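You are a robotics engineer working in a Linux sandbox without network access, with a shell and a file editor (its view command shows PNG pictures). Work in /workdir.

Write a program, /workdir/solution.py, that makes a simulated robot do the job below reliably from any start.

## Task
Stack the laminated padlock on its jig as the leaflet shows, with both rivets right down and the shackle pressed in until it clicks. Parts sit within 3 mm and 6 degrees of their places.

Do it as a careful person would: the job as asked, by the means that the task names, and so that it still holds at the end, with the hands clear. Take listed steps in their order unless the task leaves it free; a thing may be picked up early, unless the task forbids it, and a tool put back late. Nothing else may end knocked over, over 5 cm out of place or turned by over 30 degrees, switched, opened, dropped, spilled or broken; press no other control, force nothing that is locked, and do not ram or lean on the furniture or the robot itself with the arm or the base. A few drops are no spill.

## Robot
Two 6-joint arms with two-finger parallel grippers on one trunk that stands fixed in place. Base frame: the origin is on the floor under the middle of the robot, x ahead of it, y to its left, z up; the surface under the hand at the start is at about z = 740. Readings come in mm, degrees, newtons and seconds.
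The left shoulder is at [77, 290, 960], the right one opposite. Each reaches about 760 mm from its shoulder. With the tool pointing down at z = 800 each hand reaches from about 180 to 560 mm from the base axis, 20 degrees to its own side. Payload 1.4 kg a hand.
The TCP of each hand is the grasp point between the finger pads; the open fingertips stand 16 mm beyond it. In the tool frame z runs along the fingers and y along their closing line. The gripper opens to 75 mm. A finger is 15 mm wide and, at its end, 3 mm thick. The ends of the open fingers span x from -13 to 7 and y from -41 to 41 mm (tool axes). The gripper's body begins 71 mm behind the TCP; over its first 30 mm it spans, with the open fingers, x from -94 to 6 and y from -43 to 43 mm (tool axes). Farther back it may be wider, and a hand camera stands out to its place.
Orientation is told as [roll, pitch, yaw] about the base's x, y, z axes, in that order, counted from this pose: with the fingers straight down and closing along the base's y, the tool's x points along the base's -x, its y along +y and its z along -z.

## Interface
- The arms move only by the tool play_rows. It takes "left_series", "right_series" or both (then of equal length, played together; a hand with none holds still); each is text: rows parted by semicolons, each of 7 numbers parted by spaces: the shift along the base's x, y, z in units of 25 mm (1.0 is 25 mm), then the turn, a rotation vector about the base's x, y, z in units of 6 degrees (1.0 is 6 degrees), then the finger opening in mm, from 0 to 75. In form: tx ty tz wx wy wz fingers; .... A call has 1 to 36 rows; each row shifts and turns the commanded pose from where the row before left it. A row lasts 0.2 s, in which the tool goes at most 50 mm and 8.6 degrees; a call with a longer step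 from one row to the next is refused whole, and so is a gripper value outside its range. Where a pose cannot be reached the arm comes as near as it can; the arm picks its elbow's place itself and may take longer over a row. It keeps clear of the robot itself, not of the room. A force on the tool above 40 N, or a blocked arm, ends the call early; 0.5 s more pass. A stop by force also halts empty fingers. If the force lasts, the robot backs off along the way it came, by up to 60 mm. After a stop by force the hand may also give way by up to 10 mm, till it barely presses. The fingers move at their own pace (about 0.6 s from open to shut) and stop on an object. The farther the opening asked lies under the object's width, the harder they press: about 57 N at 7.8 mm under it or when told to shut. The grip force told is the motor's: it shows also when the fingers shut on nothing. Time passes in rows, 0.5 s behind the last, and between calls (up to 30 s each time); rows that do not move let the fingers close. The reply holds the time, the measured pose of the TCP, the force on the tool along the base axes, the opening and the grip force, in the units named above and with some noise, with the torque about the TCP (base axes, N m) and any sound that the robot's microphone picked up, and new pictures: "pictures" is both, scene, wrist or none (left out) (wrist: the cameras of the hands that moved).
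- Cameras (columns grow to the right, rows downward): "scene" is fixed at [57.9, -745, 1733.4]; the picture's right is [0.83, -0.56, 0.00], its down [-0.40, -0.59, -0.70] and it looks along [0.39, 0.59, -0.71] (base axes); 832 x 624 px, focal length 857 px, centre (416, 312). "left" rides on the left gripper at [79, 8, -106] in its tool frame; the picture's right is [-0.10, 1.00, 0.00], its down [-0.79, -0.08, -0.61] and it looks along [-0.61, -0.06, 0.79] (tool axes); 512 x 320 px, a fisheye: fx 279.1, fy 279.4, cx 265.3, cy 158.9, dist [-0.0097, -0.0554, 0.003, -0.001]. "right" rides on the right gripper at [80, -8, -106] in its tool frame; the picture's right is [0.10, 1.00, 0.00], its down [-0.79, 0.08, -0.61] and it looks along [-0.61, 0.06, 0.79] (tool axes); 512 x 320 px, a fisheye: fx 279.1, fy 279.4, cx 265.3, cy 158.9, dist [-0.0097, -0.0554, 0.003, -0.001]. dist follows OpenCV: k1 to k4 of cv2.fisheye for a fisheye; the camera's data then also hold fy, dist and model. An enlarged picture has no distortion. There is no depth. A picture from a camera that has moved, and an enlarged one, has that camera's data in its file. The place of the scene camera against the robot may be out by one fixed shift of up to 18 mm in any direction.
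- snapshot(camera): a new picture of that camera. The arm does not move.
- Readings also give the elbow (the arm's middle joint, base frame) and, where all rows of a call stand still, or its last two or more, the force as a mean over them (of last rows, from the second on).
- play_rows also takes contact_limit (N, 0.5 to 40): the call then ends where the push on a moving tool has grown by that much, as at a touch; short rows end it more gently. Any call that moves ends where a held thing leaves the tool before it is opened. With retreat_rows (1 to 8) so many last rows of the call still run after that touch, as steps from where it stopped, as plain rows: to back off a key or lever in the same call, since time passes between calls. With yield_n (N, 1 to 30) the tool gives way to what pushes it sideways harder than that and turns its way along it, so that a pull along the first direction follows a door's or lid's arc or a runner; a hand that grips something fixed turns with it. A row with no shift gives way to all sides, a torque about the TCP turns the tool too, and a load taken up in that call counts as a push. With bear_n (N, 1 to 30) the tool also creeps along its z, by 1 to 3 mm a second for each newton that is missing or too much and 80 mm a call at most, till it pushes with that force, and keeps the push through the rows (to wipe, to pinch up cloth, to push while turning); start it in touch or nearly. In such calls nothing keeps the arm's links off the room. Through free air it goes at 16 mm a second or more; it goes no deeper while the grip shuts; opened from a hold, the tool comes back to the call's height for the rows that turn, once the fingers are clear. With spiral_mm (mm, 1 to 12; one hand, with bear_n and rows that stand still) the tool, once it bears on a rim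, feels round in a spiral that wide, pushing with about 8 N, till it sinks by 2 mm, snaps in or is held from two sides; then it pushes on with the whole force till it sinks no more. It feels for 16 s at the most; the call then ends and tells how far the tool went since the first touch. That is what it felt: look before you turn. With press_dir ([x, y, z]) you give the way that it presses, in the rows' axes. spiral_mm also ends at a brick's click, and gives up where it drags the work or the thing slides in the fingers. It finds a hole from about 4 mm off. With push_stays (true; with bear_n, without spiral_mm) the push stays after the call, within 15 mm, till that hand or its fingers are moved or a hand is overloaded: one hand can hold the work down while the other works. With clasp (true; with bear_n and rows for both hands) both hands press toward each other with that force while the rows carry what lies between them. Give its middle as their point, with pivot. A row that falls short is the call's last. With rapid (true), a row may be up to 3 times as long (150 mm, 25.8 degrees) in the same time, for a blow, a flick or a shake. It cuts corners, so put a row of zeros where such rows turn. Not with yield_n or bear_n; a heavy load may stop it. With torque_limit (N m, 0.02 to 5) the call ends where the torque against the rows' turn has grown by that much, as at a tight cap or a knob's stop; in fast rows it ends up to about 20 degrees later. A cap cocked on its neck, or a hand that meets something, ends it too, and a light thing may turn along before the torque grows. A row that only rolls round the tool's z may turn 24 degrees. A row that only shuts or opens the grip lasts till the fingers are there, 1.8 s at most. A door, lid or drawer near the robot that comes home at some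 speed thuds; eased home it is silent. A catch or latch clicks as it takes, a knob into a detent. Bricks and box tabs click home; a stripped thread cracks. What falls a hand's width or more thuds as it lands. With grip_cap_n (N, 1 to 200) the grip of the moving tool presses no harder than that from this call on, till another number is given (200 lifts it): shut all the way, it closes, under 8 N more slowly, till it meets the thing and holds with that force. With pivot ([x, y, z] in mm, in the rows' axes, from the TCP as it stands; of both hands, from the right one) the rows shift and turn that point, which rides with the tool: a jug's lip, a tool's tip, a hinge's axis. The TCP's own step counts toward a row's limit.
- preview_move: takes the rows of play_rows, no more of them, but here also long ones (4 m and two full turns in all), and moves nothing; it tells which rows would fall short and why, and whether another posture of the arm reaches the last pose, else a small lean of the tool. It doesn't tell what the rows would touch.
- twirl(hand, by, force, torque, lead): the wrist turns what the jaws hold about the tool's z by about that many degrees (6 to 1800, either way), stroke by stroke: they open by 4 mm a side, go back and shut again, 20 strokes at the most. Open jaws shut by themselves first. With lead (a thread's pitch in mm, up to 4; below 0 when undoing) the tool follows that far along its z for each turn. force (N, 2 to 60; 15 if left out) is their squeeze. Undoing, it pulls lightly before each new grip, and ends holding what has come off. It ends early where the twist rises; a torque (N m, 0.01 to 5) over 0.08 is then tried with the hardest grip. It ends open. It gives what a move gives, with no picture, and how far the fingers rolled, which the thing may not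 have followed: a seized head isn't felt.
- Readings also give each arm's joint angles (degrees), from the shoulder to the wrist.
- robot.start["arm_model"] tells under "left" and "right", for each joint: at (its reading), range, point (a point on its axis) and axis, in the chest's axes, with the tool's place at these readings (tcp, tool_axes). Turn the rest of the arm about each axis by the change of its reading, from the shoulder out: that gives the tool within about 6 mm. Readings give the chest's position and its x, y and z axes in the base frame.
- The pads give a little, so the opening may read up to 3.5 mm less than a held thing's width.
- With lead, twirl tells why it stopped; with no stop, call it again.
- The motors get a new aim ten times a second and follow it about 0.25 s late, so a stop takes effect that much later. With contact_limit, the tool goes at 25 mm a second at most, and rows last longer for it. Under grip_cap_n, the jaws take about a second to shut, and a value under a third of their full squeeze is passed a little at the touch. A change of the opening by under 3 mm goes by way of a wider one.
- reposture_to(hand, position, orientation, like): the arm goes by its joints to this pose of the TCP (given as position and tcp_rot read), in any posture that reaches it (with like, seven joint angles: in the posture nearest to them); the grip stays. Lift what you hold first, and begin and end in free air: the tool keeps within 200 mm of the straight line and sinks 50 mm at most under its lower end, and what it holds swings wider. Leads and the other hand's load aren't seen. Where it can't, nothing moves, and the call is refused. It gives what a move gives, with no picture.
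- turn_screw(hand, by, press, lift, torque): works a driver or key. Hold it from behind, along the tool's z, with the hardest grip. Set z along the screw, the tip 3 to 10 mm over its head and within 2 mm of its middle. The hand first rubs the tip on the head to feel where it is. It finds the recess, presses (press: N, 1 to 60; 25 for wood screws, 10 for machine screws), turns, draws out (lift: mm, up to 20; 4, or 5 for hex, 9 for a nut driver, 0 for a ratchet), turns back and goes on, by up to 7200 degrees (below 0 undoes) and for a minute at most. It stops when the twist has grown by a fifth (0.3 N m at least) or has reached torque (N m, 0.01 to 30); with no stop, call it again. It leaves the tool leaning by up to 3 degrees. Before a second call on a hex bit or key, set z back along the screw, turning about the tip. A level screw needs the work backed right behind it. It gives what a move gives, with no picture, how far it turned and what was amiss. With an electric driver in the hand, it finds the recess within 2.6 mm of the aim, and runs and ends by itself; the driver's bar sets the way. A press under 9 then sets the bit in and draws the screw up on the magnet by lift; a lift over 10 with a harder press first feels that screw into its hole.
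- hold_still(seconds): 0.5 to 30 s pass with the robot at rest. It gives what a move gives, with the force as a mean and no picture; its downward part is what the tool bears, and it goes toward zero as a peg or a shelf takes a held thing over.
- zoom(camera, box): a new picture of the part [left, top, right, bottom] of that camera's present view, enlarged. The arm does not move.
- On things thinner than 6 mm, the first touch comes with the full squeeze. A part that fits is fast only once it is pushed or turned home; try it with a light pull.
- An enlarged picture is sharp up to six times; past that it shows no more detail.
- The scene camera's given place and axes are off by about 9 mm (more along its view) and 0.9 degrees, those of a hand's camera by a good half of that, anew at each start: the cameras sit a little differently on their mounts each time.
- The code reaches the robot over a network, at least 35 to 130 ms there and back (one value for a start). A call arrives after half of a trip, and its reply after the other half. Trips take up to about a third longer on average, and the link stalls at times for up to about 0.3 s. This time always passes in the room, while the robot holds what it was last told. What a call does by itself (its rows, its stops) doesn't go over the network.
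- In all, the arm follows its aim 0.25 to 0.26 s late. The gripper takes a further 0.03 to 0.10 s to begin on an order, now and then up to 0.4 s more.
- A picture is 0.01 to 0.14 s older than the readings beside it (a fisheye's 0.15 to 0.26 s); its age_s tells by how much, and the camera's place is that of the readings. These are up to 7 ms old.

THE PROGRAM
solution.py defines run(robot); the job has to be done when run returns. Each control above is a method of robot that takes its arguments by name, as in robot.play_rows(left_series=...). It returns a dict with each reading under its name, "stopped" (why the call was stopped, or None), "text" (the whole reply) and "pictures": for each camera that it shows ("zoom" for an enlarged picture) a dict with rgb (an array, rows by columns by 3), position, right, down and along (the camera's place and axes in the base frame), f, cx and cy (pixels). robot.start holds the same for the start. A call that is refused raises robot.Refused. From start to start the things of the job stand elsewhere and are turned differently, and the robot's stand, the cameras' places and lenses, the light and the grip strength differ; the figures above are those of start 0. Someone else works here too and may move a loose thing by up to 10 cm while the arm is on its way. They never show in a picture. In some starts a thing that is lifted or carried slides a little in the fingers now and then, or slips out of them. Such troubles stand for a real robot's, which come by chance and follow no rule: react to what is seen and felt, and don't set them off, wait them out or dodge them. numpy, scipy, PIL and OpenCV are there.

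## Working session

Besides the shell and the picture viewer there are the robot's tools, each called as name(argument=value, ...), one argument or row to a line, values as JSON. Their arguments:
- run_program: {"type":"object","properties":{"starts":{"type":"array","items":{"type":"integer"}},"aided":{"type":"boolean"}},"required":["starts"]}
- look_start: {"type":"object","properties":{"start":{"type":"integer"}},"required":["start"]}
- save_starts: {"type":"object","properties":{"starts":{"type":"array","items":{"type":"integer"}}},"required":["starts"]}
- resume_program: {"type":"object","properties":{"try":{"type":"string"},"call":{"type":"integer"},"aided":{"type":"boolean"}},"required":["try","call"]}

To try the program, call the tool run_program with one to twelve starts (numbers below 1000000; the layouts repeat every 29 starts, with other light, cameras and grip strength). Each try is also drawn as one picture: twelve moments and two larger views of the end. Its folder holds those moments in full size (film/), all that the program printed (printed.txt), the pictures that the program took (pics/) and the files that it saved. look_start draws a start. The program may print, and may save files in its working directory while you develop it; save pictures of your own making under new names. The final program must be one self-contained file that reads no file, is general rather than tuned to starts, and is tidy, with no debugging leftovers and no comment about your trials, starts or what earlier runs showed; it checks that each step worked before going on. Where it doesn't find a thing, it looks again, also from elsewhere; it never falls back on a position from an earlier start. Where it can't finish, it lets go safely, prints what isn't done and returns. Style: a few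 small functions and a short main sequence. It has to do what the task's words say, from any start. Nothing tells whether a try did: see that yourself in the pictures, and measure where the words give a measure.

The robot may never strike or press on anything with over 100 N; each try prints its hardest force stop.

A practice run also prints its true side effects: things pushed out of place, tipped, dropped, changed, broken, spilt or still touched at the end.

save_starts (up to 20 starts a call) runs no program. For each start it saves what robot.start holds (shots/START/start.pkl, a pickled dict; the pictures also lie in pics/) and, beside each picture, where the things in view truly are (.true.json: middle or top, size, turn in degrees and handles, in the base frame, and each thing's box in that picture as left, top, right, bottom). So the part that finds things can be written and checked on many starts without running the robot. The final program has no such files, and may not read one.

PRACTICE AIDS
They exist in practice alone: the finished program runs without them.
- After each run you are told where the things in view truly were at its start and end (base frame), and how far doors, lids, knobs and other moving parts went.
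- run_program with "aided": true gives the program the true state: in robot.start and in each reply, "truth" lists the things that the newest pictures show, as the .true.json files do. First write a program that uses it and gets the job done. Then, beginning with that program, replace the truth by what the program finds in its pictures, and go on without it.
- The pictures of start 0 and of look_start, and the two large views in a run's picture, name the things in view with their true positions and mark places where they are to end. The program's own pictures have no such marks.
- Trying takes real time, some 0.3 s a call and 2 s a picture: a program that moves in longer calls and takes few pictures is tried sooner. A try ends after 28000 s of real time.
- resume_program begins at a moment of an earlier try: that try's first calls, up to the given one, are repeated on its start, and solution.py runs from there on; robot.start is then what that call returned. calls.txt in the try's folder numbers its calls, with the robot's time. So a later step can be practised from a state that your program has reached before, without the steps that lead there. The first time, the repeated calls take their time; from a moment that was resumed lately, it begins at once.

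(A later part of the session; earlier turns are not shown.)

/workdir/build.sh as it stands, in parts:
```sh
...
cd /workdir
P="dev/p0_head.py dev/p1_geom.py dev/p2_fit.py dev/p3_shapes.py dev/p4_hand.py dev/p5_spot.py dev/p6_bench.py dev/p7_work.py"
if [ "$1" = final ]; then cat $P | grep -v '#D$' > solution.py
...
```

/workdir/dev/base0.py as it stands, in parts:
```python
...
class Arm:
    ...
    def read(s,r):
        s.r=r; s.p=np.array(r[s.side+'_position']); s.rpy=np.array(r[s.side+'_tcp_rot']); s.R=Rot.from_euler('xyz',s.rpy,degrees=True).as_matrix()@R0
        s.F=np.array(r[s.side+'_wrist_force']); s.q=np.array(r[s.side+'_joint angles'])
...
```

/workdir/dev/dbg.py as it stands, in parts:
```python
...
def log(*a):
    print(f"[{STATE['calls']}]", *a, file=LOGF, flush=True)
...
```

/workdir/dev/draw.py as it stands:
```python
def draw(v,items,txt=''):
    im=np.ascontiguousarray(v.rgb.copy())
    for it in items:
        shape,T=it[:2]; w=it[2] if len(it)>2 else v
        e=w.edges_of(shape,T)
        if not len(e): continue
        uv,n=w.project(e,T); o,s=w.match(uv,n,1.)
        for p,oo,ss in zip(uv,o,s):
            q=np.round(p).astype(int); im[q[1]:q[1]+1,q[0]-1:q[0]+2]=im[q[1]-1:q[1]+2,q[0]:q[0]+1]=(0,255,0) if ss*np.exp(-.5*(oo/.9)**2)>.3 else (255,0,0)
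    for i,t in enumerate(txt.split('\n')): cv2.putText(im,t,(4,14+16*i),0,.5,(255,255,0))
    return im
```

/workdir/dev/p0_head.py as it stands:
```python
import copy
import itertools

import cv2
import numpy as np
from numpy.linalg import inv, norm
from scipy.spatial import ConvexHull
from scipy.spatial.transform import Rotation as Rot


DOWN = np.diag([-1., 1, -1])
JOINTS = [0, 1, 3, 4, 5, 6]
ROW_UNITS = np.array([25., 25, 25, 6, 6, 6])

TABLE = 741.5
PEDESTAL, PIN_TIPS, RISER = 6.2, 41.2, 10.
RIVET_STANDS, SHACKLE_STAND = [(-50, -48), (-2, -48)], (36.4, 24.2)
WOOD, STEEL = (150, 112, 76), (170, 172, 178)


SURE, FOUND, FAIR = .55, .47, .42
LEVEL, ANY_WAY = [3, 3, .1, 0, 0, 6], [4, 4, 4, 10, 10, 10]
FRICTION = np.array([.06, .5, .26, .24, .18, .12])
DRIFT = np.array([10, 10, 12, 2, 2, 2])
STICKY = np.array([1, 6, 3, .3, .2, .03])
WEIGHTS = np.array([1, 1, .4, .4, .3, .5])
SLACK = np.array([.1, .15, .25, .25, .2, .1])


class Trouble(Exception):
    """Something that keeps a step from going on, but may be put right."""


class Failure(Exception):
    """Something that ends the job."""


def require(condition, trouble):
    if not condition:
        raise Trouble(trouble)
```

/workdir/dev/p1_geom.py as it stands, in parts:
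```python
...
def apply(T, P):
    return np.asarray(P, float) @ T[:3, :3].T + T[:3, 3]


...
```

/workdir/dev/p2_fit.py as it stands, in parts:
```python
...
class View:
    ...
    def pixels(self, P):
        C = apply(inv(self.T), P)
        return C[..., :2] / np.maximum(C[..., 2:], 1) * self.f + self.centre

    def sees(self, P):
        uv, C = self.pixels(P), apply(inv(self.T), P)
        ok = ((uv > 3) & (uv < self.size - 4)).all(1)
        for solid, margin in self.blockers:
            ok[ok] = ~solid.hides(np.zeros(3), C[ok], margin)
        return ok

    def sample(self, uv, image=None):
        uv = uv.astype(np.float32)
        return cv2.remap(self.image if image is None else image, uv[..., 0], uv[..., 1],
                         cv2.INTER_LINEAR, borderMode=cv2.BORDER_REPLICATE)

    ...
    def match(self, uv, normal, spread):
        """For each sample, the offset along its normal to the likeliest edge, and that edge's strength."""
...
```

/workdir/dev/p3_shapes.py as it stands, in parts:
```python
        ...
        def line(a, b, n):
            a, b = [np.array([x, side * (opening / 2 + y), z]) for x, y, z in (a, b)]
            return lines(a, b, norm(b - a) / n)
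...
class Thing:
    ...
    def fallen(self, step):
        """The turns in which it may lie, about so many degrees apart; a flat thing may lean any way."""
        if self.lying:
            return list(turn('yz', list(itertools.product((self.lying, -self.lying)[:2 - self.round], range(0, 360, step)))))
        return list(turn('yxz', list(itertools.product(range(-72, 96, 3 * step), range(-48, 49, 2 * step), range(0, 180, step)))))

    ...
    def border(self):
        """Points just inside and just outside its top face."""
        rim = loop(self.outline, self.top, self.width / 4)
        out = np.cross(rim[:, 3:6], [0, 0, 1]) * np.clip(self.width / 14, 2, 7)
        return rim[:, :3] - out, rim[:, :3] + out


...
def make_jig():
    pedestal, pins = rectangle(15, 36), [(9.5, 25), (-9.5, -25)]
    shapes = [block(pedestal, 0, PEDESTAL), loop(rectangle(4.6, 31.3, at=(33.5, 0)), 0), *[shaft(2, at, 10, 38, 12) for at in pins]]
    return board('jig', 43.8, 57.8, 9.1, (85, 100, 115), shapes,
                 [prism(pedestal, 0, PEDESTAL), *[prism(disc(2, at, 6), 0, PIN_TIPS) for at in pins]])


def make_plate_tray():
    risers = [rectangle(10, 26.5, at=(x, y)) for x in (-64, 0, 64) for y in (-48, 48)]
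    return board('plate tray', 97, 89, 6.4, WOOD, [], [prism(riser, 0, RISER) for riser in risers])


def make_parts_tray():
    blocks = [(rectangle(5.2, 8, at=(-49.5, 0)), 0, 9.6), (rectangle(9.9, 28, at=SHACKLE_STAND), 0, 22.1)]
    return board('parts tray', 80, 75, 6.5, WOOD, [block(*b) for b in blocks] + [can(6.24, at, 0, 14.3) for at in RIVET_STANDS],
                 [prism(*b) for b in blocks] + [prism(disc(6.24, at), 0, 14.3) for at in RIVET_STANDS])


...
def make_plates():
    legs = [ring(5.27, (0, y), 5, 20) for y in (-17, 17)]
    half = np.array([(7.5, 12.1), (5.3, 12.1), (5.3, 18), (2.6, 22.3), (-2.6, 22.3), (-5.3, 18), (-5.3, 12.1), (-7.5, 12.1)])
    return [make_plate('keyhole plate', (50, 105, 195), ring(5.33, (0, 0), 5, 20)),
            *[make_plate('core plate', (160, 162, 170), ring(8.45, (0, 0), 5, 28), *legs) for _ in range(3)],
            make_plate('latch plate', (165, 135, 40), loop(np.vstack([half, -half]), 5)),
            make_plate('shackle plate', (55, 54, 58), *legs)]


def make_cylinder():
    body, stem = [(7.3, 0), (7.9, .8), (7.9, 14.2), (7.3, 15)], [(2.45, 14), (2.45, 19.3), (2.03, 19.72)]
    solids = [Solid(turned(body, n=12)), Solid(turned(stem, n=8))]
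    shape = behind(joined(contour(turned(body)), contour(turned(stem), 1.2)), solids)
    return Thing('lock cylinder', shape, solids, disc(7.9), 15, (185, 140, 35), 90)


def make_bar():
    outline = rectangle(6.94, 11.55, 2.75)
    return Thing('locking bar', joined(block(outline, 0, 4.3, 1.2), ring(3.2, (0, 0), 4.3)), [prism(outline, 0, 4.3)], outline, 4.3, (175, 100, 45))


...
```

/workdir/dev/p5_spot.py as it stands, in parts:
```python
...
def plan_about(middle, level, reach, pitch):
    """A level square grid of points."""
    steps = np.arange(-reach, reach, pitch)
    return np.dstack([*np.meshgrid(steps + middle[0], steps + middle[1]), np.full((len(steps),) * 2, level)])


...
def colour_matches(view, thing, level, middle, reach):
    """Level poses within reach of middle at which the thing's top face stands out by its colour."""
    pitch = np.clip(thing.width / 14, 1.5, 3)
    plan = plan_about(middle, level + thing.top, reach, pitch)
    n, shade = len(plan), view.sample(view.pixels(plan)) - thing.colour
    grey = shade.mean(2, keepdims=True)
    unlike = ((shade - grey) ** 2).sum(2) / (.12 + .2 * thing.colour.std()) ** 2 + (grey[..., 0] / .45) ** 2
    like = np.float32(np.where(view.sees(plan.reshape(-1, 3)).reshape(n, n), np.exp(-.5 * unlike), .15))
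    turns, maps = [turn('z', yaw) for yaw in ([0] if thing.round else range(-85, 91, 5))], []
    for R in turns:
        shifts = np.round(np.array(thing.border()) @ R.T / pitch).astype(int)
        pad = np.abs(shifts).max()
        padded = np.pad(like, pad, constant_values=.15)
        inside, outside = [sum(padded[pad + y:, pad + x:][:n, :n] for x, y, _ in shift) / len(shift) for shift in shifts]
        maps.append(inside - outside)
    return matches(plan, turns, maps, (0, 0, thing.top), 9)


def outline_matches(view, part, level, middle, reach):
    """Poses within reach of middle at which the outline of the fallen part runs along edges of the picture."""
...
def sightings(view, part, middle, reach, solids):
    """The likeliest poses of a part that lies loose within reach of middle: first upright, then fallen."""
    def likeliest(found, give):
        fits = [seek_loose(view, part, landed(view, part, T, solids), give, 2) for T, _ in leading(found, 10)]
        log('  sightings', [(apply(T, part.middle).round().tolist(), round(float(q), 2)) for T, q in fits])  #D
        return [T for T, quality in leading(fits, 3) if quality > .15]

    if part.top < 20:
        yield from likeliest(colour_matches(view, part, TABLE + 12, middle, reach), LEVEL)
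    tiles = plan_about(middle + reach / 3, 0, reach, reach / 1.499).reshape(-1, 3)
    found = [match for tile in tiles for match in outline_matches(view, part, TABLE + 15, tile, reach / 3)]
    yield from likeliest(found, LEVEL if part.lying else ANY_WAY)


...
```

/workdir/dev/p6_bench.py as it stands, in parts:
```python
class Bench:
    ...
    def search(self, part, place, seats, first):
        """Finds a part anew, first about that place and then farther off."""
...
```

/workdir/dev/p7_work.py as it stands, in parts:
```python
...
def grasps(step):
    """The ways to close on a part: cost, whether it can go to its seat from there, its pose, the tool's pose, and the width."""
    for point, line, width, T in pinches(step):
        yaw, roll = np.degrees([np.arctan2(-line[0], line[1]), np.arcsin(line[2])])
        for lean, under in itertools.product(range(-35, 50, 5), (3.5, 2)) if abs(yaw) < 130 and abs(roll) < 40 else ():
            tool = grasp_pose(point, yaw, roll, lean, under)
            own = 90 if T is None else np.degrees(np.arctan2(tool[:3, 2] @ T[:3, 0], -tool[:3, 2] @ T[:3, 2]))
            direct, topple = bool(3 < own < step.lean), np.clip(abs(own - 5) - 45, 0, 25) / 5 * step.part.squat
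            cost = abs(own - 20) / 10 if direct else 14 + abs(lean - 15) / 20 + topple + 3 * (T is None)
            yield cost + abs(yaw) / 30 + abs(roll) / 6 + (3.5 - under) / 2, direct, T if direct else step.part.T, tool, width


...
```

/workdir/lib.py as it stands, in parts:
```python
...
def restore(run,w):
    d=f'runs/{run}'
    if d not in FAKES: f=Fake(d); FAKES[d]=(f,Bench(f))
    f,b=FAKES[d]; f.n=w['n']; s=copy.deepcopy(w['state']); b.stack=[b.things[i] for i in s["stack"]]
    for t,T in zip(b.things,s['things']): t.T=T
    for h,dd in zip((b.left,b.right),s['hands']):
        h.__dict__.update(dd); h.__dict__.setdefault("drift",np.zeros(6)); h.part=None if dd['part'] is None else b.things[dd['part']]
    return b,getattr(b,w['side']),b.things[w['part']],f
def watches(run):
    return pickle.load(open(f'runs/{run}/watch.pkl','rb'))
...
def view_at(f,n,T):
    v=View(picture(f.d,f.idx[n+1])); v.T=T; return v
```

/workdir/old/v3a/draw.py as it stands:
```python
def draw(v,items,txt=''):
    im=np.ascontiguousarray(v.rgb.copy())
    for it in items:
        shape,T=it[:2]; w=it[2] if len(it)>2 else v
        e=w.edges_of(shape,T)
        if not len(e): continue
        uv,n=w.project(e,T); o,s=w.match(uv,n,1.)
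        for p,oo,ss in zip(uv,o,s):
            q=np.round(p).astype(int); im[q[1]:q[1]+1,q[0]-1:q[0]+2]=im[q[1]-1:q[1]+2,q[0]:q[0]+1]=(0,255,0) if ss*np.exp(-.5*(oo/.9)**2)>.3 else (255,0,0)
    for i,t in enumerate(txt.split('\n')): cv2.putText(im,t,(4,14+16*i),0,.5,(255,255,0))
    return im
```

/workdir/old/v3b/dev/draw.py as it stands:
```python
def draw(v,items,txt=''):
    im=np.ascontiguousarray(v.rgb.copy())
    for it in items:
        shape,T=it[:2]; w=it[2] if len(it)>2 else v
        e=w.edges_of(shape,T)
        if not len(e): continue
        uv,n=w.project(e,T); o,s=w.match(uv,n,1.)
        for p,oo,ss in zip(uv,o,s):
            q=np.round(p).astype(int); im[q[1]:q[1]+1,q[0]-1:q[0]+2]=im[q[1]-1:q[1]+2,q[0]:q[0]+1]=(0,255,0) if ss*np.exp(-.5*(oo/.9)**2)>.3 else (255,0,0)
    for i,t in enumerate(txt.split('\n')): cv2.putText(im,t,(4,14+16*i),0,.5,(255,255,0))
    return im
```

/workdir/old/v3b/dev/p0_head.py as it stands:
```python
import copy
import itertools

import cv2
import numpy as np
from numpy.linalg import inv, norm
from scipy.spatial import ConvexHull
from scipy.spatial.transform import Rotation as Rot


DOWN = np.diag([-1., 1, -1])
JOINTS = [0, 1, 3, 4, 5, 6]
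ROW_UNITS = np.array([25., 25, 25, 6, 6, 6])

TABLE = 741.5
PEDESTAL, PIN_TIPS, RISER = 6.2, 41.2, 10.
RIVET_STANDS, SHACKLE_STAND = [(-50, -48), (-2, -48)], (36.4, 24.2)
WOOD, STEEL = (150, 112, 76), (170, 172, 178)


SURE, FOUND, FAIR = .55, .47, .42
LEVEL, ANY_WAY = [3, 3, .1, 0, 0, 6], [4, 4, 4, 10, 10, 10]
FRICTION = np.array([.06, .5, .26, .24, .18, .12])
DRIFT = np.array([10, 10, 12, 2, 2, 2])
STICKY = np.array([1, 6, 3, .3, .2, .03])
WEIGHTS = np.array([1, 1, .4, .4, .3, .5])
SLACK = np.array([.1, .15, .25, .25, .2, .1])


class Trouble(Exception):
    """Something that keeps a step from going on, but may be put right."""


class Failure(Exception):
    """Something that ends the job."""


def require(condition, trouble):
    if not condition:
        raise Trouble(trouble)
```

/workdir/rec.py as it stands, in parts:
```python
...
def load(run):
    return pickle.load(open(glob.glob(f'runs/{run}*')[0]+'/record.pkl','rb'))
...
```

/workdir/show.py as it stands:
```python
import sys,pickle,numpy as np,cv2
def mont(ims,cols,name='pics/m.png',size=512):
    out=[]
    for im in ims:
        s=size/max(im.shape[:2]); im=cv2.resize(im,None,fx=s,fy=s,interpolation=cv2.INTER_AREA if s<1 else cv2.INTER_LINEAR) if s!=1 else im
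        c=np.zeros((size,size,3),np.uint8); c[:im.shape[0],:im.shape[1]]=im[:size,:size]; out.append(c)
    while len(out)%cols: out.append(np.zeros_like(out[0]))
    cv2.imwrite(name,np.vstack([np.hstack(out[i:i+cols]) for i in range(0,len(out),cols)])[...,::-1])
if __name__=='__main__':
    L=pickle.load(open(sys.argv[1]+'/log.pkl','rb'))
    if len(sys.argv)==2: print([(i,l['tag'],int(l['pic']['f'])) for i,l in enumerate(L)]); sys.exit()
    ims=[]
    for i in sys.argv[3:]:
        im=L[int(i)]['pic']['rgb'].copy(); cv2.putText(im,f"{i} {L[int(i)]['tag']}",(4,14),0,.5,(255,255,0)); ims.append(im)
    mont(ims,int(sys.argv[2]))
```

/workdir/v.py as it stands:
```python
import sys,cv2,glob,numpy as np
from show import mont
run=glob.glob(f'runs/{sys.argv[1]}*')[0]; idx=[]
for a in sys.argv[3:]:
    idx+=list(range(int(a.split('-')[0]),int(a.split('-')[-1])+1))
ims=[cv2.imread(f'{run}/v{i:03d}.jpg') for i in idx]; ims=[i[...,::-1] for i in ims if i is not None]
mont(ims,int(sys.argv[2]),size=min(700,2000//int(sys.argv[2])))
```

```bash
cd /workdir && cat > t16.py <<'E'
# colour of the plates in the survey's wide view
from lib import *
rows={}
for run in sorted(glob.glob('runs/0[12][0-9]_start*')):
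    run=run[5:]
    if not (run[:3] in('020','022','023','026','019','018')): continue
    try:
        W=watches(run); w=[w for w in W if w['name']=='find'][0]
        b,h,p,f=restore(run,w); v=view_at(f,w['wide'],w['viewT'])
        s=pickle.load(open(f'runs/{run}/state0.pkl','rb'))[1]
    except Exception as e: continue
    slots={(-64,-48):'key',(0,-48):'shk',(64,-48):'core',(-64,48):'core',(0,48):'core',(64,48):'latch'}
    tray=s['things'][1]; out=[]
    for T in s['things'][3:9]:
        q=apply(inv(tray),T[:3,3]); k=min(slots,key=lambda k:norm(q[:2]-k)); name=slots[k]
        pl=b.plates[{'key':0,'core':1,'latch':4,'shk':5}[name]]
        c=np.median(v.sample(v.pixels(apply(T,pl.border()[0]))[None])[0],0)-pl.colour
        rows.setdefault(name,[]).append(c); out.append('%s %.2f'%(name[0],c.mean()))
    c=np.median(v.sample(v.pixels(apply(tray,[(x,y,0) for x in(-32,32) for y in (-80,-5,5,80)]))[None])[0],0)-b.plate_tray.colour
    rows.setdefault('wood',[]).append(c)
    print(run,' '.join(sorted(out)),'wood',c)
for k,r in rows.items():
    r=np.array(r); g=r.mean(1); hue=norm(r-g[:,None],axis=1); print(k,len(r),'grey',np.percentile(g,[0,10,50,90,100]),'hue',np.percentile(hue,[50,90,100]))
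E
OMP_NUM_THREADS=1 python t16.py 2>&1 | tail -50
```

```text
022_start0 c -0.03 c -0.07 c -0.08 k -0.14 l 0.01 s -0.00 wood [-0.39 -0.36 -0.3 ]
022_start1 c -0.13 c -0.17 c -0.18 k -0.23 l -0.11 s -0.07 wood [-0.49 -0.44 -0.37]
022_start13 c -0.17 c -0.22 c -0.23 k -0.27 l -0.16 s -0.13 wood [-0.56 -0.59 -0.51]
022_start2 c -0.02 c -0.04 c -0.06 k -0.13 l 0.00 s 0.02 wood [-0.39 -0.37 -0.29]
022_start23 c -0.17 c -0.20 c -0.21 k -0.25 l -0.15 s -0.11 wood [-0.61 -0.55 -0.43]
022_start25 c -0.25 c -0.29 c -0.30 k -0.31 l -0.23 s -0.20 wood [-0.63 -0.59 -0.57]
022_start26 c -0.01 c -0.05 c -0.06 k -0.08 l 0.01 s 0.01 wood [-0.4  -0.37 -0.29]
022_start27 c -0.18 c -0.24 c -0.25 k -0.25 l -0.18 s -0.13 wood [-0.59 -0.53 -0.45]
022_start28 c -0.02 c -0.08 c -0.09 k -0.09 l -0.01 s 0.02 wood [-0.39 -0.35 -0.29]
022_start4 c -0.28 c -0.29 c -0.30 k -0.33 l -0.21 s -0.19 wood [-0.68 -0.64 -0.55]
022_start5 c -0.37 c -0.40 c -0.41 k -0.42 l -0.35 s -0.27 wood [-0.71 -0.66 -0.58]
022_start7 c -0.33 c -0.39 c -0.40 k -0.43 l -0.30 s -0.27 wood [-0.76 -0.72 -0.61]
023_start1 c -0.13 c -0.17 c -0.18 k -0.23 l -0.11 s -0.08 wood [-0.5  -0.44 -0.37]
023_start10 c -0.14 c -0.18 c -0.19 k -0.26 l -0.09 s -0.10 wood [-0.49 -0.49 -0.43]
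023_start11 c -0.17 c -0.20 c -0.21 k -0.22 l -0.15 s -0.12 wood [-0.47 -0.5  -0.48]
023_start3 c -0.17 c -0.25 c -0.25 k -0.29 l -0.14 s -0.14 wood [-0.55 -0.5  -0.41]
023_start6 c -0.29 c -0.32 c -0.34 k -0.35 l -0.28 s -0.25 wood [-0.77 -0.71 -0.61]
023_start8 c -0.21 c -0.27 c -0.28 k -0.32 l -0.16 s -0.16 wood [-0.55 -0.52 -0.46]
026_start29 c -0.15 c -0.20 c -0.20 k -0.26 l -0.12 s -0.11 wood [-0.54 -0.49 -0.43]
026_start30 c -0.14 c -0.18 c -0.19 k -0.19 l -0.12 s -0.07 wood [-0.49 -0.46 -0.38]
026_start31 c -0.11 c -0.13 c -0.15 k -0.22 l -0.09 s -0.07 wood [-0.45 -0.43 -0.35]
026_start32 c -0.11 c -0.15 c -0.15 k -0.17 l -0.06 s -0.07 wood [-0.49 -0.47 -0.43]
026_start33 c -0.23 c -0.27 c -0.27 l -0.17 l 0.34 s -0.17 wood [-0.63 -0.55 -0.43]
026_start34 c -0.26 c -0.29 c -0.30 k -0.34 l -0.22 s -0.18 wood [-0.62 -0.6  -0.58]
026_start35 c -0.25 c -0.31 c -0.31 k -0.36 l -0.22 s -0.21 wood [-0.82 -0.77 -0.65]
026_start36 c -0.24 c -0.28 c -0.29 k -0.30 l -0.20 s -0.20 wood [-0.59 -0.63 -0.59]
026_start37 c -0.06 c -0.12 c -0.13 k -0.15 l -0.03 s -0.02 wood [-0.45 -0.42 -0.35]
026_start38 c -0.19 c -0.24 c -0.25 k -0.33 l -0.15 s -0.15 wood [-0.63 -0.56 -0.49]
026_start39 c -0.25 c -0.31 c -0.31 k -0.40 l -0.19 s -0.22 wood [-0.64 -0.62 -0.53]
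026_start40 c -0.24 c -0.28 c -0.30 k -0.28 l -0.22 s -0.18 wood [-0.63 -0.58 -0.51]
key 29 grey [-0.43 -0.37 -0.26 -0.13 -0.08] hue [0.19 0.24 0.28]
core 90 grey [-0.41 -0.31 -0.21 -0.07 -0.01] hue [0.04 0.09 0.13]
latch 31 grey [-0.35 -0.23 -0.15  0.    0.34] hue [0.17 0.21 0.82]
shk 30 grey [-0.27 -0.22 -0.13  0.    0.02] hue [0.03 0.07 0.11]
wood 30 grey [-0.74 -0.66 -0.52 -0.35 -0.34] hue [0.08 0.12 0.14]
```

```bash
cd /workdir && cat > t16.py <<'E'
# colours in the survey's wide views
from lib import *
rows={}
def med(v,th,T):
    P=apply(T,th.border()[0]); P=P[v.sees(P)]
    return np.median(v.sample(v.pixels(P)[None])[0],0)
for run in sorted(glob.glob('runs/02[236]_start*')):
    run=run[5:]
    try:
        W=[w for w in watches(run) if w['name']=='find']; s=pickle.load(open(f'runs/{run}/state0.pkl','rb'))[1]
    except Exception as e: continue
    w=W[0]; b,h,p,f=restore(run,w); v=view_at(f,w['wide'],w['viewT'])
    slots={(-64,-48):'key',(0,-48):'shk',(64,-48):'core',(-64,48):'core',(0,48):'core',(64,48):'latch'}
    tray=s['things'][1]
    for T in s['things'][3:9]:
        q=apply(inv(tray),T[:3,3]); k=min(slots,key=lambda k:norm(q[:2]-k)); name=slots[k]
        if run!='026_start33': rows.setdefault(name,[]).append(med(v,b.plates[0],T))
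    rows.setdefault('ptray',[]).append(med(v,b.plate_tray,tray))
    w=[w for w in W if w['side']=='right'][0]; b,h,p,f=restore(run,w); v=view_at(f,w['wide'],w['viewT'])
    for name,i in (('stray',2),('jig',0),('cyl',12),('bar',13)):
        try: rows.setdefault(name,[]).append(med(v,b.things[i],s['things'][i]))
        except Exception as e: pass
for k,r in rows.items():
    r=np.array(r); m=np.median(r,0); d=r-m; g=d.mean(1); hue=norm(d-g[:,None],axis=1); print(k,len(r),(np.exp(m)-25).round(),'grey',np.percentile(g,[0,10,90,100]),'hue',np.percentile(hue,[50,90,100]))
E
OMP_NUM_THREADS=1 python t16.py 2>&1 | tail -50
```

```text
key 29 [ 42.  72. 124.] grey [-0.17 -0.1   0.13  0.19] hue [0.04 0.06 0.08]
core 87 [129. 129. 127.] grey [-0.2  -0.1   0.14  0.2 ] hue [0.02 0.06 0.08]
latch 29 [131. 102.  39.] grey [-0.2  -0.09  0.14  0.16] hue [0.03 0.06 0.07]
shk 29 [46. 46. 46.] grey [-0.15 -0.09  0.13  0.15] hue [0.02 0.05 0.07]
ptray 30 [85. 66. 42.] grey [-0.15 -0.11  0.14  0.16] hue [0.05 0.08 0.13]
stray 30 [142. 111.  80.] grey [-0.26 -0.1   0.09  0.13] hue [0.02 0.07 0.08]
jig 30 [100. 103. 108.] grey [-0.27 -0.07  0.07  0.14] hue [0.04 0.08 0.11]
cyl 30 [140. 109.  46.] grey [-0.25 -0.11  0.09  0.14] hue [0.03 0.06 0.08]
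bar 30 [146.  89.  48.] grey [-0.23 -0.09  0.11  0.16] hue [0.02 0.06 0.09]
```

```bash
cd /workdir && python - <<'E'
import re
def sub(f,a,b):
    s=open(f).read(); assert a in s,(f,a); open(f,'w').write(s.replace(a,b))
sub('dev/p0_head.py','WOOD, STEEL = (150, 112, 76), (170, 172, 178)\n','STEEL = (129, 129, 127)\n')
f='dev/p3_shapes.py'
sub(f,'(85, 100, 115)','(100, 103, 108)')
sub(f,"6.4, WOOD,","6.4, (85, 66, 42),")
sub(f,"6.5, WOOD,","6.5, (142, 111, 80),")
sub(f,'(50, 105, 195)','(42, 72, 124)'); sub(f,'(160, 162, 170)','STEEL'); sub(f,'(165, 135, 40)','(131, 102, 39)'); sub(f,'(55, 54, 58)','(46, 46, 46)')
sub(f,'(185, 140, 35)','(140, 109, 46)'); sub(f,'(175, 100, 45)','(146, 89, 48)')
f='dev/p5_spot.py'
sub(f,'(grey[..., 0] / .45) ** 2','(grey[..., 0] / .33) ** 2')
E
ls runs/026_start29/pics | head -8; python v.py 2>&1 | head -3; cat v2.py
```

```text
000_left.json
000_left.png
000_right.json
000_right.png
000_scene.json
000_scene.png
001_zoom.json
001_zoom.png
Traceback (most recent call last):
  File "/workdir/v.py", line 3, in <module>
    run=glob.glob(f'runs/{sys.argv[1]}*')[0]; idx=[]
# v2.py COLS SIZE run:idx ...
import sys,cv2,glob,numpy as np
from show import mont
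ims=[]
for a in sys.argv[3:]:
    r,ii=a.split(':'); r=r.replace('s','_start')
    for i in ii.split(','):
        for k in range(int(i.split('-')[0]),int(i.split('-')[-1])+1):
            im=cv2.imread(f'runs/{r}/v{k:03d}.jpg')
            if im is not None: ims.append(im[...,::-1])
mont(ims,int(sys.argv[1]),size=int(sys.argv[2]))
```

```bash
cd /workdir && python - <<'E'
def sub(f,a,b):
    s=open(f).read(); assert a in s,(f,a); open(f,'w').write(s.replace(a,b))
f='dev/p5_spot.py'
sub(f,'''    """The likeliest poses of a part that lies loose within reach of middle: first upright, then fallen."""
''','''    """The likeliest poses of a part that lies loose within reach of middle: first upright, then fallen.

    Plates differ mainly in colour, so their outline alone is sought only once all have been told apart."""
''')
sub(f,'''    tiles = plan_about(middle + reach / 3, 0, reach, reach / 1.499).reshape(-1, 3)
    found = [match for tile in tiles for match in outline_matches(view, part, TABLE + 15, tile, reach / 3)]
    yield from likeliest(found, LEVEL if part.lying else ANY_WAY)
''','''    if part.lying or part.T is not None:
        tiles = [middle[:2] + np.multiply(at, reach / 1.5) for at in itertools.product((-1, 0, 1), repeat=2)]
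        found = [match for tile in tiles for match in outline_matches(view, part, TABLE + 15, tile, reach / 3)]
        yield from likeliest(found, LEVEL if part.lying else ANY_WAY)
''')
sub('dev/p7_work.py',"np.arcsin(line[2])])","np.arctan2(line[2], norm(line[:2]))])")
E
grep -n TROUBLE runs/026_start30/log.txt | head -3; n=$(grep -n TROUBLE runs/026_start30/log.txt | head -1 | cut -d: -f1); sed -n "$((n-22)),$((n+14))p" runs/026_start30/log.txt | sed -E 's/ +/ /g' | cut -c1-190
```

```text
139:[63] TROUBLE stopped in row 3 (left hand): the force on the tool passed its limit at 40 N (the readings are from after the stop); the commanded pose is now the measured one
141:[64] TROUBLE the left arm cannot reach [500.00 -74.00 834.00]
365:[178] TROUBLE the lock cylinder is not right down
[54] play l 2 read-aim [-1.98 -0.31 -5.08 0.73 0.60 -0.25] F [ 3.30 -3.40 -1.40] open 63.1 
[55] refit keyhole plate 0.69 [ 0.13 0.05 -0.72 -0.08 -4.04 0.05] 0.69 [ 0.22 0.06 -0.78 -0.08 -4.10 0.04]
[55] locate 0.73 doubt 2.3 [-5.55 1.21 -0.66 0.10 0.04 -0.48] twist -0.011
[55] PIC 44 keyhole plate at [-7.86 2.91 41.14 0.77 0.80 -0.35] TRUE [462.0, 70.0, 760.0] yaw -90.0 tilt 0 z [758.0, 763.0]
[55] feed 2 gap -0.1 [ 7.76 -3.16 -34.94 -0.79 -0.78 0.35] lag [-1.85 -0.42 -5.79]
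[56] play l 2 read-aim [-1.63 -1.36 1.32 0.36 0.10 -0.37] F [-4.40 2.50 -1.20] open 63.1 
[56] feed 3 gap 4.1 [ 6.08 -1.53 -39.06 -0.42 -0.28 0.33] lag [-1.63 -1.36 1.32]
[57] play l 2 read-aim [-1.09 -0.88 0.46 0.10 -0.26 -0.32] F [-3.40 3.00 -0.90] open 63.1 
[58] refit keyhole plate 0.75 [ 0.03 0.02 -0.88 -0.13 -3.96 0.04] 0.75 [ 0.11 0.02 -0.93 -0.14 -4.01 0.02]
[58] locate 0.81 doubt 1.5 [-0.52 0.36 0.39 0.01 -0.14 0.10] twist -0.019
[58] PIC 45 keyhole plate at [-1.83 1.07 43.37 -0.07 -0.30 -0.05] TRUE [462.0, 70.0, 760.0] yaw -90.0 tilt 0 z [758.0, 763.0]
[58] feed 4 gap 2.2 [ 1.79 -1.13 -37.17 0.08 0.30 0.05] lag [-1.05 -0.90 -0.19]
[59] play l 2 read-aim [ 2.91 -4.18 5.87 -0.67 -1.12 -0.14] F [-5.70 3.70 -0.60] open 63.1 
[59] feed 5 gap 7.6 [ -3.59 3.29 -42.65 0.81 1.02 -0.11] lag [ 2.91 -4.18 5.87]
[60] play l 2 read-aim [ 0.26 -2.16 3.15 0.03 -0.32 -0.15] F [-5.60 5.70 -0.60] open 63.1 
[61] refit keyhole plate 0.68 [ 0.32 -0.23 -0.52 -0.25 -3.80 0.06] 0.47 [ 0.31 -0.21 -1.09 -0.30 -6.50 0.00]
[61] locate 0.74 doubt 1.4 [-6.09 5.14 -5.23 0.31 0.33 -0.01] twist -0.023
[61] PIC 46 keyhole plate at [-7.17 5.83 41.45 0.47 0.80 0.16] TRUE [462.0, 70.0, 760.0] yaw -90.0 tilt 0 z [758.0, 763.0]
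[61] feed 6 gap 0.2 [ 6.97 -6.06 -35.25 -0.49 -0.79 -0.16] lag [ 0.90 -2.45 3.83]
[62] play l 2 read-aim [-1.29 -1.27 3.55 0.21 -0.12 -0.10] F [-3.50 2.70 3.30] open 63.1 
[62] feed 7 gap -3.0 [ 8.07 -6.33 -31.96 -0.68 -0.99 -0.14] lag [-1.29 -1.27 3.55]
[63] play l 4 read-aim [ -6.07 1.93 -20.25 -0.62 0.60 0.79] F [ 0.40 0.20 -0.50] open 63.1 stopped in row 3 (left hand): the force on the tool passed its limit at 40 N (the readings are from
[63] TROUBLE stopped in row 3 (left hand): the force on the tool passed its limit at 40 N (the readings are from after the stop); the commanded pose is now the measured one
[64] play l 3 read-aim [ 2.60 -1.60 1.10 -0.46 -0.51 -0.08] F [ 5.00 -3.70 1.20] open 63.1 
[64] TROUBLE the left arm cannot reach [500.00 -74.00 834.00]
[65] play l 3 read-aim [ 2.50 -1.50 1.10 -0.46 -0.51 -0.08] F [ 5.90 -3.90 1.00] open 63.1 
[65] lay down keyhole plate cost 0.7 [18.00 0.00 -0.00] part tilt 2
[66] play l 16 read-aim [ 2.78 -1.82 8.39 0.04 -0.65 -0.21] F [ 0.40 -1.20 -0.80] open 63.1 
[67] locate 0.50 doubt 6.2 [ 7.27 -26.93 11.87 -3.09 -6.14 0.48] twist -0.030
[67] PIC 47 overlook
[68] play l 4 read-aim [ 3.69 -2.29 9.20 -0.54 -1.38 -0.28] F [-1.10 0.50 -0.40] open 63.1 
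[68] settle 1 [ 0.66 -0.23 3.01 -0.27 -1.13 -0.04] drift [-1.20 0.77 -3.93 0.13 0.46 0.11]
[69] play l 2 read-aim [ 1.13 -1.05 4.43 -0.14 -0.36 -0.21] F [ 1.30 -0.30 -1.30] open 63.1 
[70] play l 3 read-aim [ 1.13 -1.05 4.33 -0.14 -0.36 -0.21] F [ 1.80 -0.60 -1.80] open 73.1 
[71] play l 5 read-aim [-0.61 0.10 1.68 -0.01 -0.19 -0.04] F [ 0.60 -0.80 -0.60] open 73.1 
[72] play l 11 read-aim [ 4.74 -0.69 9.68 -0.44 -1.34 -0.23] F [ 2.70 -1.10 1.10] open 73.1 
[73] locate 0.73 doubt 6.2 [ 9.87 -17.71 4.55 -0.56 1.40 1.02] twist -0.030
```

```bash
cd /workdir && sed -n "84,118p" runs/026_start30/log.txt | sed -E 's/ +/ /g' | cut -c1-190; python v2.py 4 420 026s30:41-46
```

```text
[39] scrutinise locking bar 0.70 [ 506.27 -191.96 750.25] borne 0.71 [ 506.21 -191.95 750.32] 0 free 0.76 [ 507.57 -192.25 748.44] 1
[39] PIC 37 locking bar 0.70 [ 506.27 -191.96 750.25] tilt 0 TRUE [513.0, -165.0, 750.0] yaw -88.0 tilt 0 z [748.0, 753.0]
[39] === STEP 0 cpu 156 t 143.6 146.8
[39] plan keyhole plate left direct cost 1.0 own lean 25 tool [25.00 -0.05 -5.13] open 75.0 foot -1.0
[40] play r 10 read-aim [ 0.43 1.48 1.49 -0.11 -0.01 -0.03] F [1.20 0.10 0.30] open 74.7 
[41] play l 20 read-aim [ 1.33 -0.16 4.53 -0.19 -0.29 -0.19] F [-0.50 0.40 0.50] open 74.9 
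[42] locate 0.72 doubt 6.2 [ 0.78 -5.34 -1.76 -0.99 1.92 1.28] twist 0.000
[42] PIC 38 overlook
[43] locate 0.74 doubt 1.2 [-0.82 0.62 -0.14 -0.21 -0.39 -0.32] twist -0.009
[43] refit keyhole plate 0.83 [ 0.00 -0.00 0.01 0.06 -0.05 0.14] 0.83 [-0.00 -0.02 0.02 0.18 -0.08 0.27]
[43] PIC 39 keyhole plate at [-41.66 212.21 5.45 0.01 -0.06 -3.13] TRUE [462.0, 70.0, 760.0] yaw -90.0 tilt 0 z [758.0, 763.0]
[44] play l 3 read-aim [ 2.49 -1.38 4.95 -0.63 -0.39 0.17] F [ 0.70 -1.10 0.60] open 74.9 
[44] settle 1 [-0.20 -0.47 0.71 0.09 1.05 0.17] drift [-0.89 -0.28 -0.35 0.16 -0.11 -0.05]
[45] locate 0.74 doubt 2.0 [ 0.10 -0.14 0.26 -0.14 -0.06 -0.04] twist -0.006
[45] refit keyhole plate 0.83 [ 0.00 0.01 0.00 0.01 -0.02 0.05] 0.83 [ 0.00 0.01 0.00 0.02 -0.03 0.07]
[45] PIC 40 keyhole plate at [-41.66 212.22 5.45 0.02 -0.08 -3.08] TRUE [462.0, 70.0, 760.0] yaw -90.0 tilt 0 z [758.0, 763.0]
[46] play l 2 read-aim [ 2.92 -1.21 4.51 -0.59 -0.20 0.19] F [0.50 0.30 1.20] open 74.9 
[46] settle 1 [-0.09 -0.41 1.01 0.02 0.90 0.12] drift [-0.88 -0.15 -0.26 0.19 -0.15 -0.08]
[47] locate 0.72 doubt 1.7 [ 0.29 -0.06 -0.24 -0.03 0.00 0.05] twist -0.005
[47] refit keyhole plate 0.83 [ 0.01 -0.00 0.00 0.01 -0.02 0.05] 0.83 [ 0.02 -0.01 -0.00 0.01 -0.03 0.06]
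[47] PIC 41 keyhole plate at [-41.65 212.22 5.45 0.02 -0.10 -3.04] TRUE [462.0, 70.0, 760.0] yaw -90.0 tilt 0 z [758.0, 763.0]
[48] play l 3 read-aim [ 3.22 -0.51 4.51 -0.51 -0.41 0.13] F [ 0.30 -0.10 2.40] open 63.1 
[48] gripped 63.1 [-0.76 0.27 -0.50 -0.02 0.73 -0.05]
[49] play l 14 read-aim [-3.02 0.14 -4.07 0.46 1.05 -0.22] F [-1.70 1.70 -1.20] open 63.1 
[50] locate 0.70 doubt 6.2 [-2.05 4.88 2.07 1.34 -1.53 -0.43] twist -0.005
[50] PIC 42 overlook
[51] refit keyhole plate 0.63 [ 0.10 0.06 -0.69 -0.08 -4.02 0.00] 0.63 [ 0.17 0.07 -0.74 -0.08 -4.07 -0.01]
[51] locate 0.79 doubt 1.2 [-0.07 0.28 0.30 -0.21 0.13 -0.19] twist -0.010
[51] PIC 43 keyhole plate at [-5.64 5.64 62.87 1.67 -4.43 -0.93] TRUE [462.0, 70.0, 760.0] yaw -90.0 tilt 0 z [758.0, 763.0]
[52] play l 4 read-aim [ 4.58 -5.61 12.00 -1.03 -1.68 -0.40] F [-6.10 4.60 -0.20] open 63.1 
[52] feed 0 gap 22.5 [ -4.64 5.55 -57.51 0.90 1.60 0.40] lag [ 4.58 -5.61 12.00]
[53] play l 2 read-aim [-1.34 -1.19 -5.77 0.67 0.51 -0.36] F [ 4.60 -3.70 0.50] open 63.1 
[53] feed 1 gap 1.4 [ 5.25 -3.40 -36.43 -1.25 -1.37 -0.03] lag [-1.34 -1.19 -5.77]
[54] play l 2 read-aim [-1.98 -0.31 -5.08 0.73 0.60 -0.25] F [ 3.30 -3.40 -1.40] open 63.1 
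[55] refit keyhole plate 0.69 [ 0.13 0.05 -0.72 -0.08 -4.04 0.05] 0.69 [ 0.22 0.06 -0.78 -0.08 -4.10 0.04]
```

View /workdir/pics/m.png

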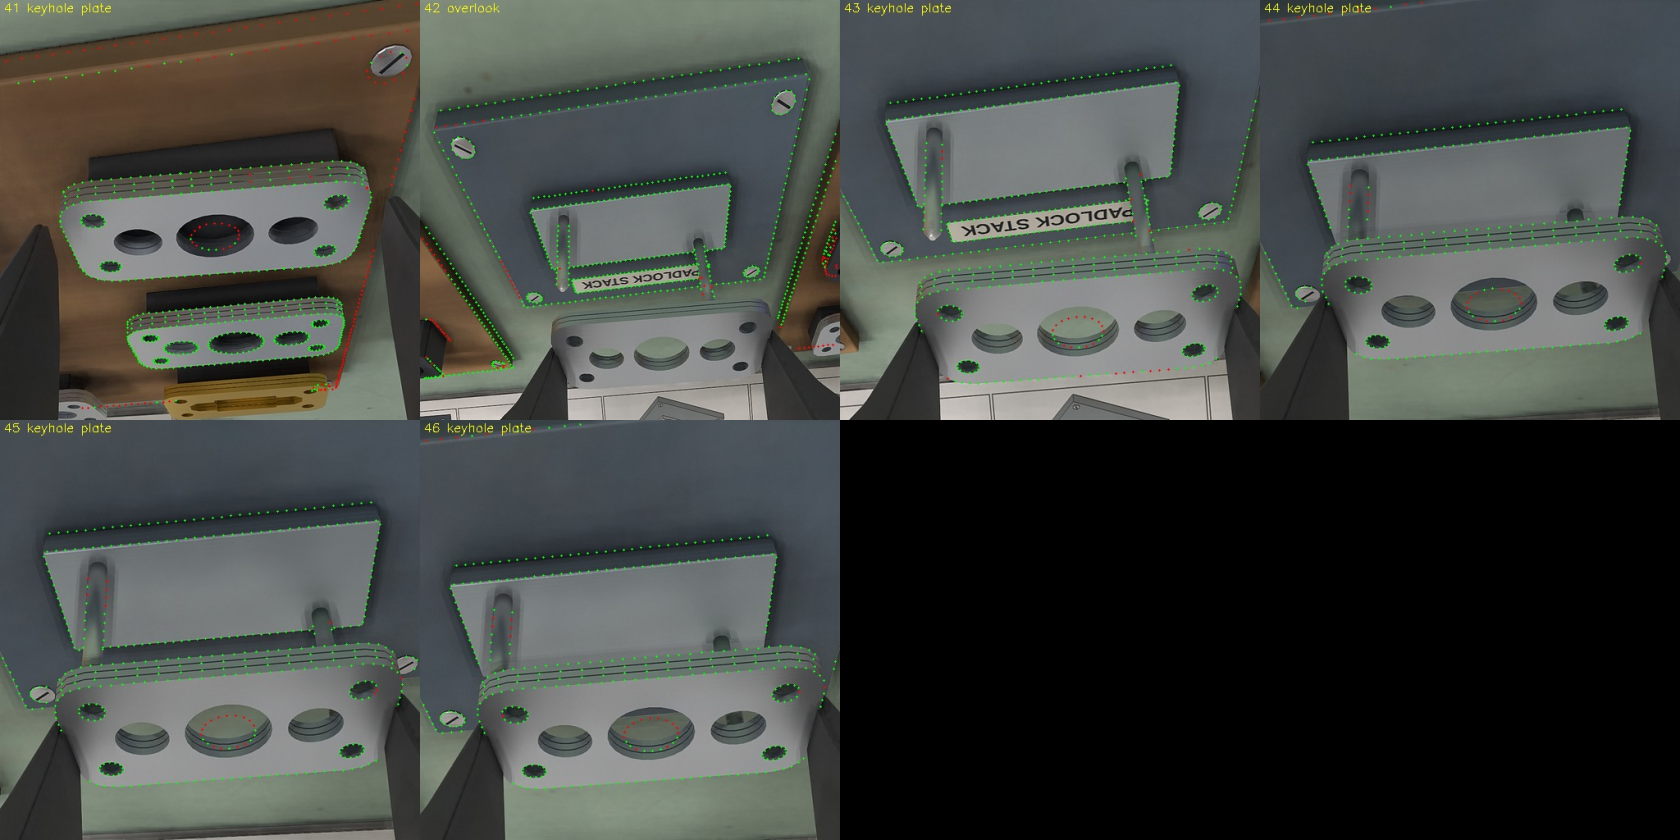

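```bash
cd /workdir && python - <<'E'
import pickle,numpy as np
np.set_printoptions(precision=1,suppress=True,linewidth=200)
R,S=pickle.load(open('runs/026_start30/record.pkl','rb'))
for n in range(46,70):
    name,k,r=R[n]
    if name=='play_rows' and 'left_series' in k:
        rows=np.array([[float(v) for v in x.split()] for x in k['left_series'].split(';')])
        print(n+1,r['t'],len(rows),(rows[:,:3].sum(0)*25),np.array(r['left_position']),np.array(r['left_joint angles']),np.array(r['left_wrist_force']),r['left_moment'])
    else: print(n+1,name,r.get('t'),list(r.keys())[:6])
print(R[51][2]['text'][:900])
E
```

```text
47 zoom None ['stopped', 'text', '2.63 times; it has an f, cx and cy of its own', 'truth']
48 181.0 3 [0. 0. 0.] [461.  160.3 780.1] [ 19.2  33.    0.  112.6   6.9  93.4  13.4] [ 0.3 -0.1  2.4] [-0.03, 0.07, 0.04]
49 184.4 14 [  37.9 -214.3   64.3] [492.7 -53.4 835.8] [ 40.7  59.1   0.   49.9  48.2 103.6  35.7] [-1.7  1.7 -1.2] [-0.01, 0.03, -0.02]
50 zoom None ['stopped', 'text', '1.88 times; it has an f, cx and cy of its own', 'truth']
51 zoom None ['stopped', 'text', '2.76 times; it has an f, cx and cy of its own', 'truth']
52 186.7 4 [  3.8  -4.7 -15.9] [504.1 -63.8 836. ] [39.6 67.8  0.  32.6 57.6 99.8 36.3] [-6.1  4.6 -0.2] [-0.01, -0.05, -0.02]
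53 187.7 2 [-3.2  3.8 -3.2] [495.  -55.6 815. ] [39.5 69.5  0.  33.3 58.9 99.6 36.5] [ 4.6 -3.7  0.5] [-0.01, -0.02, -0.05]
54 188.6 2 [ 3.3 -2.1 -0.8] [497.7 -56.8 814.9] [39.4 69.1  0.  34.3 57.5 99.5 36.5] [ 3.3 -3.4 -1.4] [0.05, 0.0, 0.03]
55 zoom None ['stopped', 'text', '2.93 times; it has an f, cx and cy of its own', 'truth']
56 190.1 2 [ 1.3 -0.5 -3. ] [499.4 -58.4 818.3] [39.4 68.9  0.  34.  57.3 99.6 36.5] [-4.4  2.5 -1.2] [0.01, 0.01, 0.02]
57 191.1 2 [ 4.2 -1.  -0.6] [504.1 -58.9 816.8] [39.1 69.8  0.  32.8 57.1 99.5 36.5] [-3.4  3.  -0.9] [-0.01, 0.0, 0.03]
58 zoom None ['stopped', 'text', '2.95 times; it has an f, cx and cy of its own', 'truth']
59 192.5 2 [ 1.3 -0.8 -0.6] [509.4 -63.  821.6] [39.1 71.7  0.  28.  58.9 99.5 36.7] [-5.7  3.7 -0.6] [-0.01, -0.07, 0.0]
60 193.5 2 [-2.4  2.2 -0.5] [504.4 -58.8 818.4] [39.1 72.3  0.  27.3 60.8 99.4 36.6] [-5.6  5.7 -0.6] [-0.04, -0.07, 0.01]
61 zoom None ['stopped', 'text', '2.95 times; it has an f, cx and cy of its own', 'truth']
62 195.1 2 [ 1.1 -1.  -3. ] [504.  -58.9 815.8] [39.1 73.   0.  26.5 61.2 99.4 36.7] [-3.5  2.7  3.3] [-0.12, 0.02, -0.02]
63 196.2 4 [ 4.8 -4.8 23.1] [504.  -60.5 815.1] [39.1 72.2  0.  28.3 59.8 99.2 37.5] [ 0.4  0.2 -0.5] [0.03, 0.0, -0.01]
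64 197.3 3 [0. 0. 0.] [506.6 -62.1 816.2] [39.1 72.6  0.  27.3 59.7 99.2 37.5] [ 5.  -3.7  1.2] [0.05, 0.04, 0.01]
65 198.6 3 [0. 0. 0.] [506.5 -62.  816.2] [39.1 72.6  0.  27.4 59.7 99.2 37.5] [ 5.9 -3.9  1. ] [0.03, 0.03, -0.05]
66 202.9 16 [-139.   215.   -22.4] [367.8 152.7 801.1] [ 24.4  18.8   0.  127.   13.2  93.7  24.3] [ 0.4 -1.2 -0.8] [0.02, -0.02, -0.01]
67 zoom None ['stopped', 'text', '0.73 times; it has an f, cx and cy of its own', 'truth']
68 205.4 4 [ -3.6   2.5 -28.6] [365.1 154.7 773.3] [ 24.2  23.    0.  129.8   6.2  93.8  24.5] [-1.1  0.5 -0.4] [0.0, -0.02, -0.04]
69 206.4 2 [ 2.4 -1.3  5.3] [364.9 154.6 773.8] [ 24.3  22.9   0.  129.7   6.4  93.7  24.5] [ 1.3 -0.3 -1.3] [0.02, -0.03, 0.03]
70 207.8 3 [0. 0. 0.] [364.9 154.6 773.7] [ 24.3  22.9   0.  129.7   6.3  93.7  24.5] [ 1.8 -0.6 -1.8] [-0.01, 0.0, 0.01]
t: 186.7
left_position: [504.1, -63.8, 836.0]
left_tcp_rot: [-5.9, -23.2, -0.2]
left_wrist_force: [-6.1, 4.6, -0.2]
left_moment: [-0.01, -0.05, -0.02]
left_opening: 63.1
left_gripper_force: 57.6
left_joint angles: [39.6, 67.8, 0.0, 32.6, 57.6, 99.8, 36.3]
left_elbow: [261.7, 131.3, 1061.0]
right_position: [357.9, -286.0, 918.4]
right_tcp_rot: [0.0, -15.2, 1.9]
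right_wrist_force: [1.1, 0.3, 0.3]
right_moment: [-0.01, 0.03, 0.01]
right_opening: 74.7
right_gripper_force: 0.0
right_joint angles: [2.7, 2.9, 0.0, 115.0, 46.8, 90.3, 0.8]
right_elbow: [94.3, -299.4, 1220.8]
left joints allow a turn about the tool's z of: [10.0, -80.0]
chest position: [0.4, -0.1, 960.1]
chest axes: [[1.0, 0.0, 0.0], [0.0, 1.0, 0.0], [0.0, 0.0, 1.0]]
```

```bash
cd /workdir && cat > fb.py <<'E'
# feeds against the elbow's bend and the lean
import re,sys,glob,pickle,numpy as np
rows=[]
for d in sorted(sum([glob.glob(f'runs/{a}_*') for a in sys.argv[1:]],[])):
    R,_=pickle.load(open(d+'/record.pkl','rb')); cur=None; step=-1
    for l in open(d+'/log.txt'):
        m=re.search(r'=== STEP (\d+)',l)
        if m: step=int(m[1])
        m=re.match(r'\[(\d+)\]\s+feed (\d+) ',l)
        if m:
            n=int(m[1])
            if m[2]=='0':
                while R[n-1][0]!='play_rows': n-=1
                side='left' if 'left_series' in R[n-1][1] else 'right'; r=R[n-1][2]
                cur=[d,step,r[side+'_joint angles'][3],-r[side+'_tcp_rot'][1],0,0,side=='left']; rows.append(cur)
            cur[4]=int(m[2])
        if 'release at' in l and cur: cur[5]=1
rows=[r for r in rows if not(r[0][5:8]=='026' and int(r[0].split('start')[1]) not in (35,36,37,38))]
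A=np.array([r[1:] for r in rows],float)
for name,sel in (('plates',np.isin(A[:,0],[0,1,3,4,5,7])),('others',~np.isin(A[:,0],[0,1,3,4,5,7]))):
    for col,edges in ((1,[0,40,46,52,58,66,75,130]),(2,[0,17,22,27,32,37,60])):
        print(name,'bend' if col==1 else 'lean',' | '.join('%d-%d: n%d ok%.0f%% k%.0f'%(a,b,m.sum(),100*A[m,4].mean(),A[m,3].mean()) for a,b in zip(edges,edges[1:]) for m in [sel&(A[:,col]>=a)&(A[:,col]<b)] if m.any()))
for s in range(11): m=A[:,0]==s; print(s,m.sum(),'%.0f%%'%(100*A[m,4].mean()),end='; ')
E
python fb.py 020 022 023 026
```

```text
plates bend 0-40: n9 ok78% k8 | 40-46: n17 ok76% k7 | 46-52: n48 ok81% k8 | 52-58: n49 ok90% k9 | 58-66: n81 ok85% k8 | 66-75: n10 ok80% k10 | 75-130: n5 ok80% k9
plates lean 0-17: n1 ok100% k8 | 17-22: n5 ok80% k10 | 22-27: n30 ok80% k6 | 27-32: n108 ok88% k8 | 32-37: n64 ok81% k9 | 37-60: n11 ok73% k9
others bend 40-46: n3 ok67% k7 | 46-52: n10 ok100% k6 | 52-58: n34 ok79% k8 | 58-66: n82 ok77% k10 | 66-75: n38 ok79% k10 | 75-130: n3 ok67% k10
others lean 0-17: n52 ok75% k9 | 17-22: n96 ok81% k9 | 22-27: n19 ok79% k10 | 27-32: n3 ok67% k10
0 39 87%; 1 37 86%; 2 33 97%; 3 38 84%; 4 31 94%; 5 31 94%; 6 53 53%; 7 43 65%; 8 30 83%; 9 26 96%; 10 28 86%; 
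```

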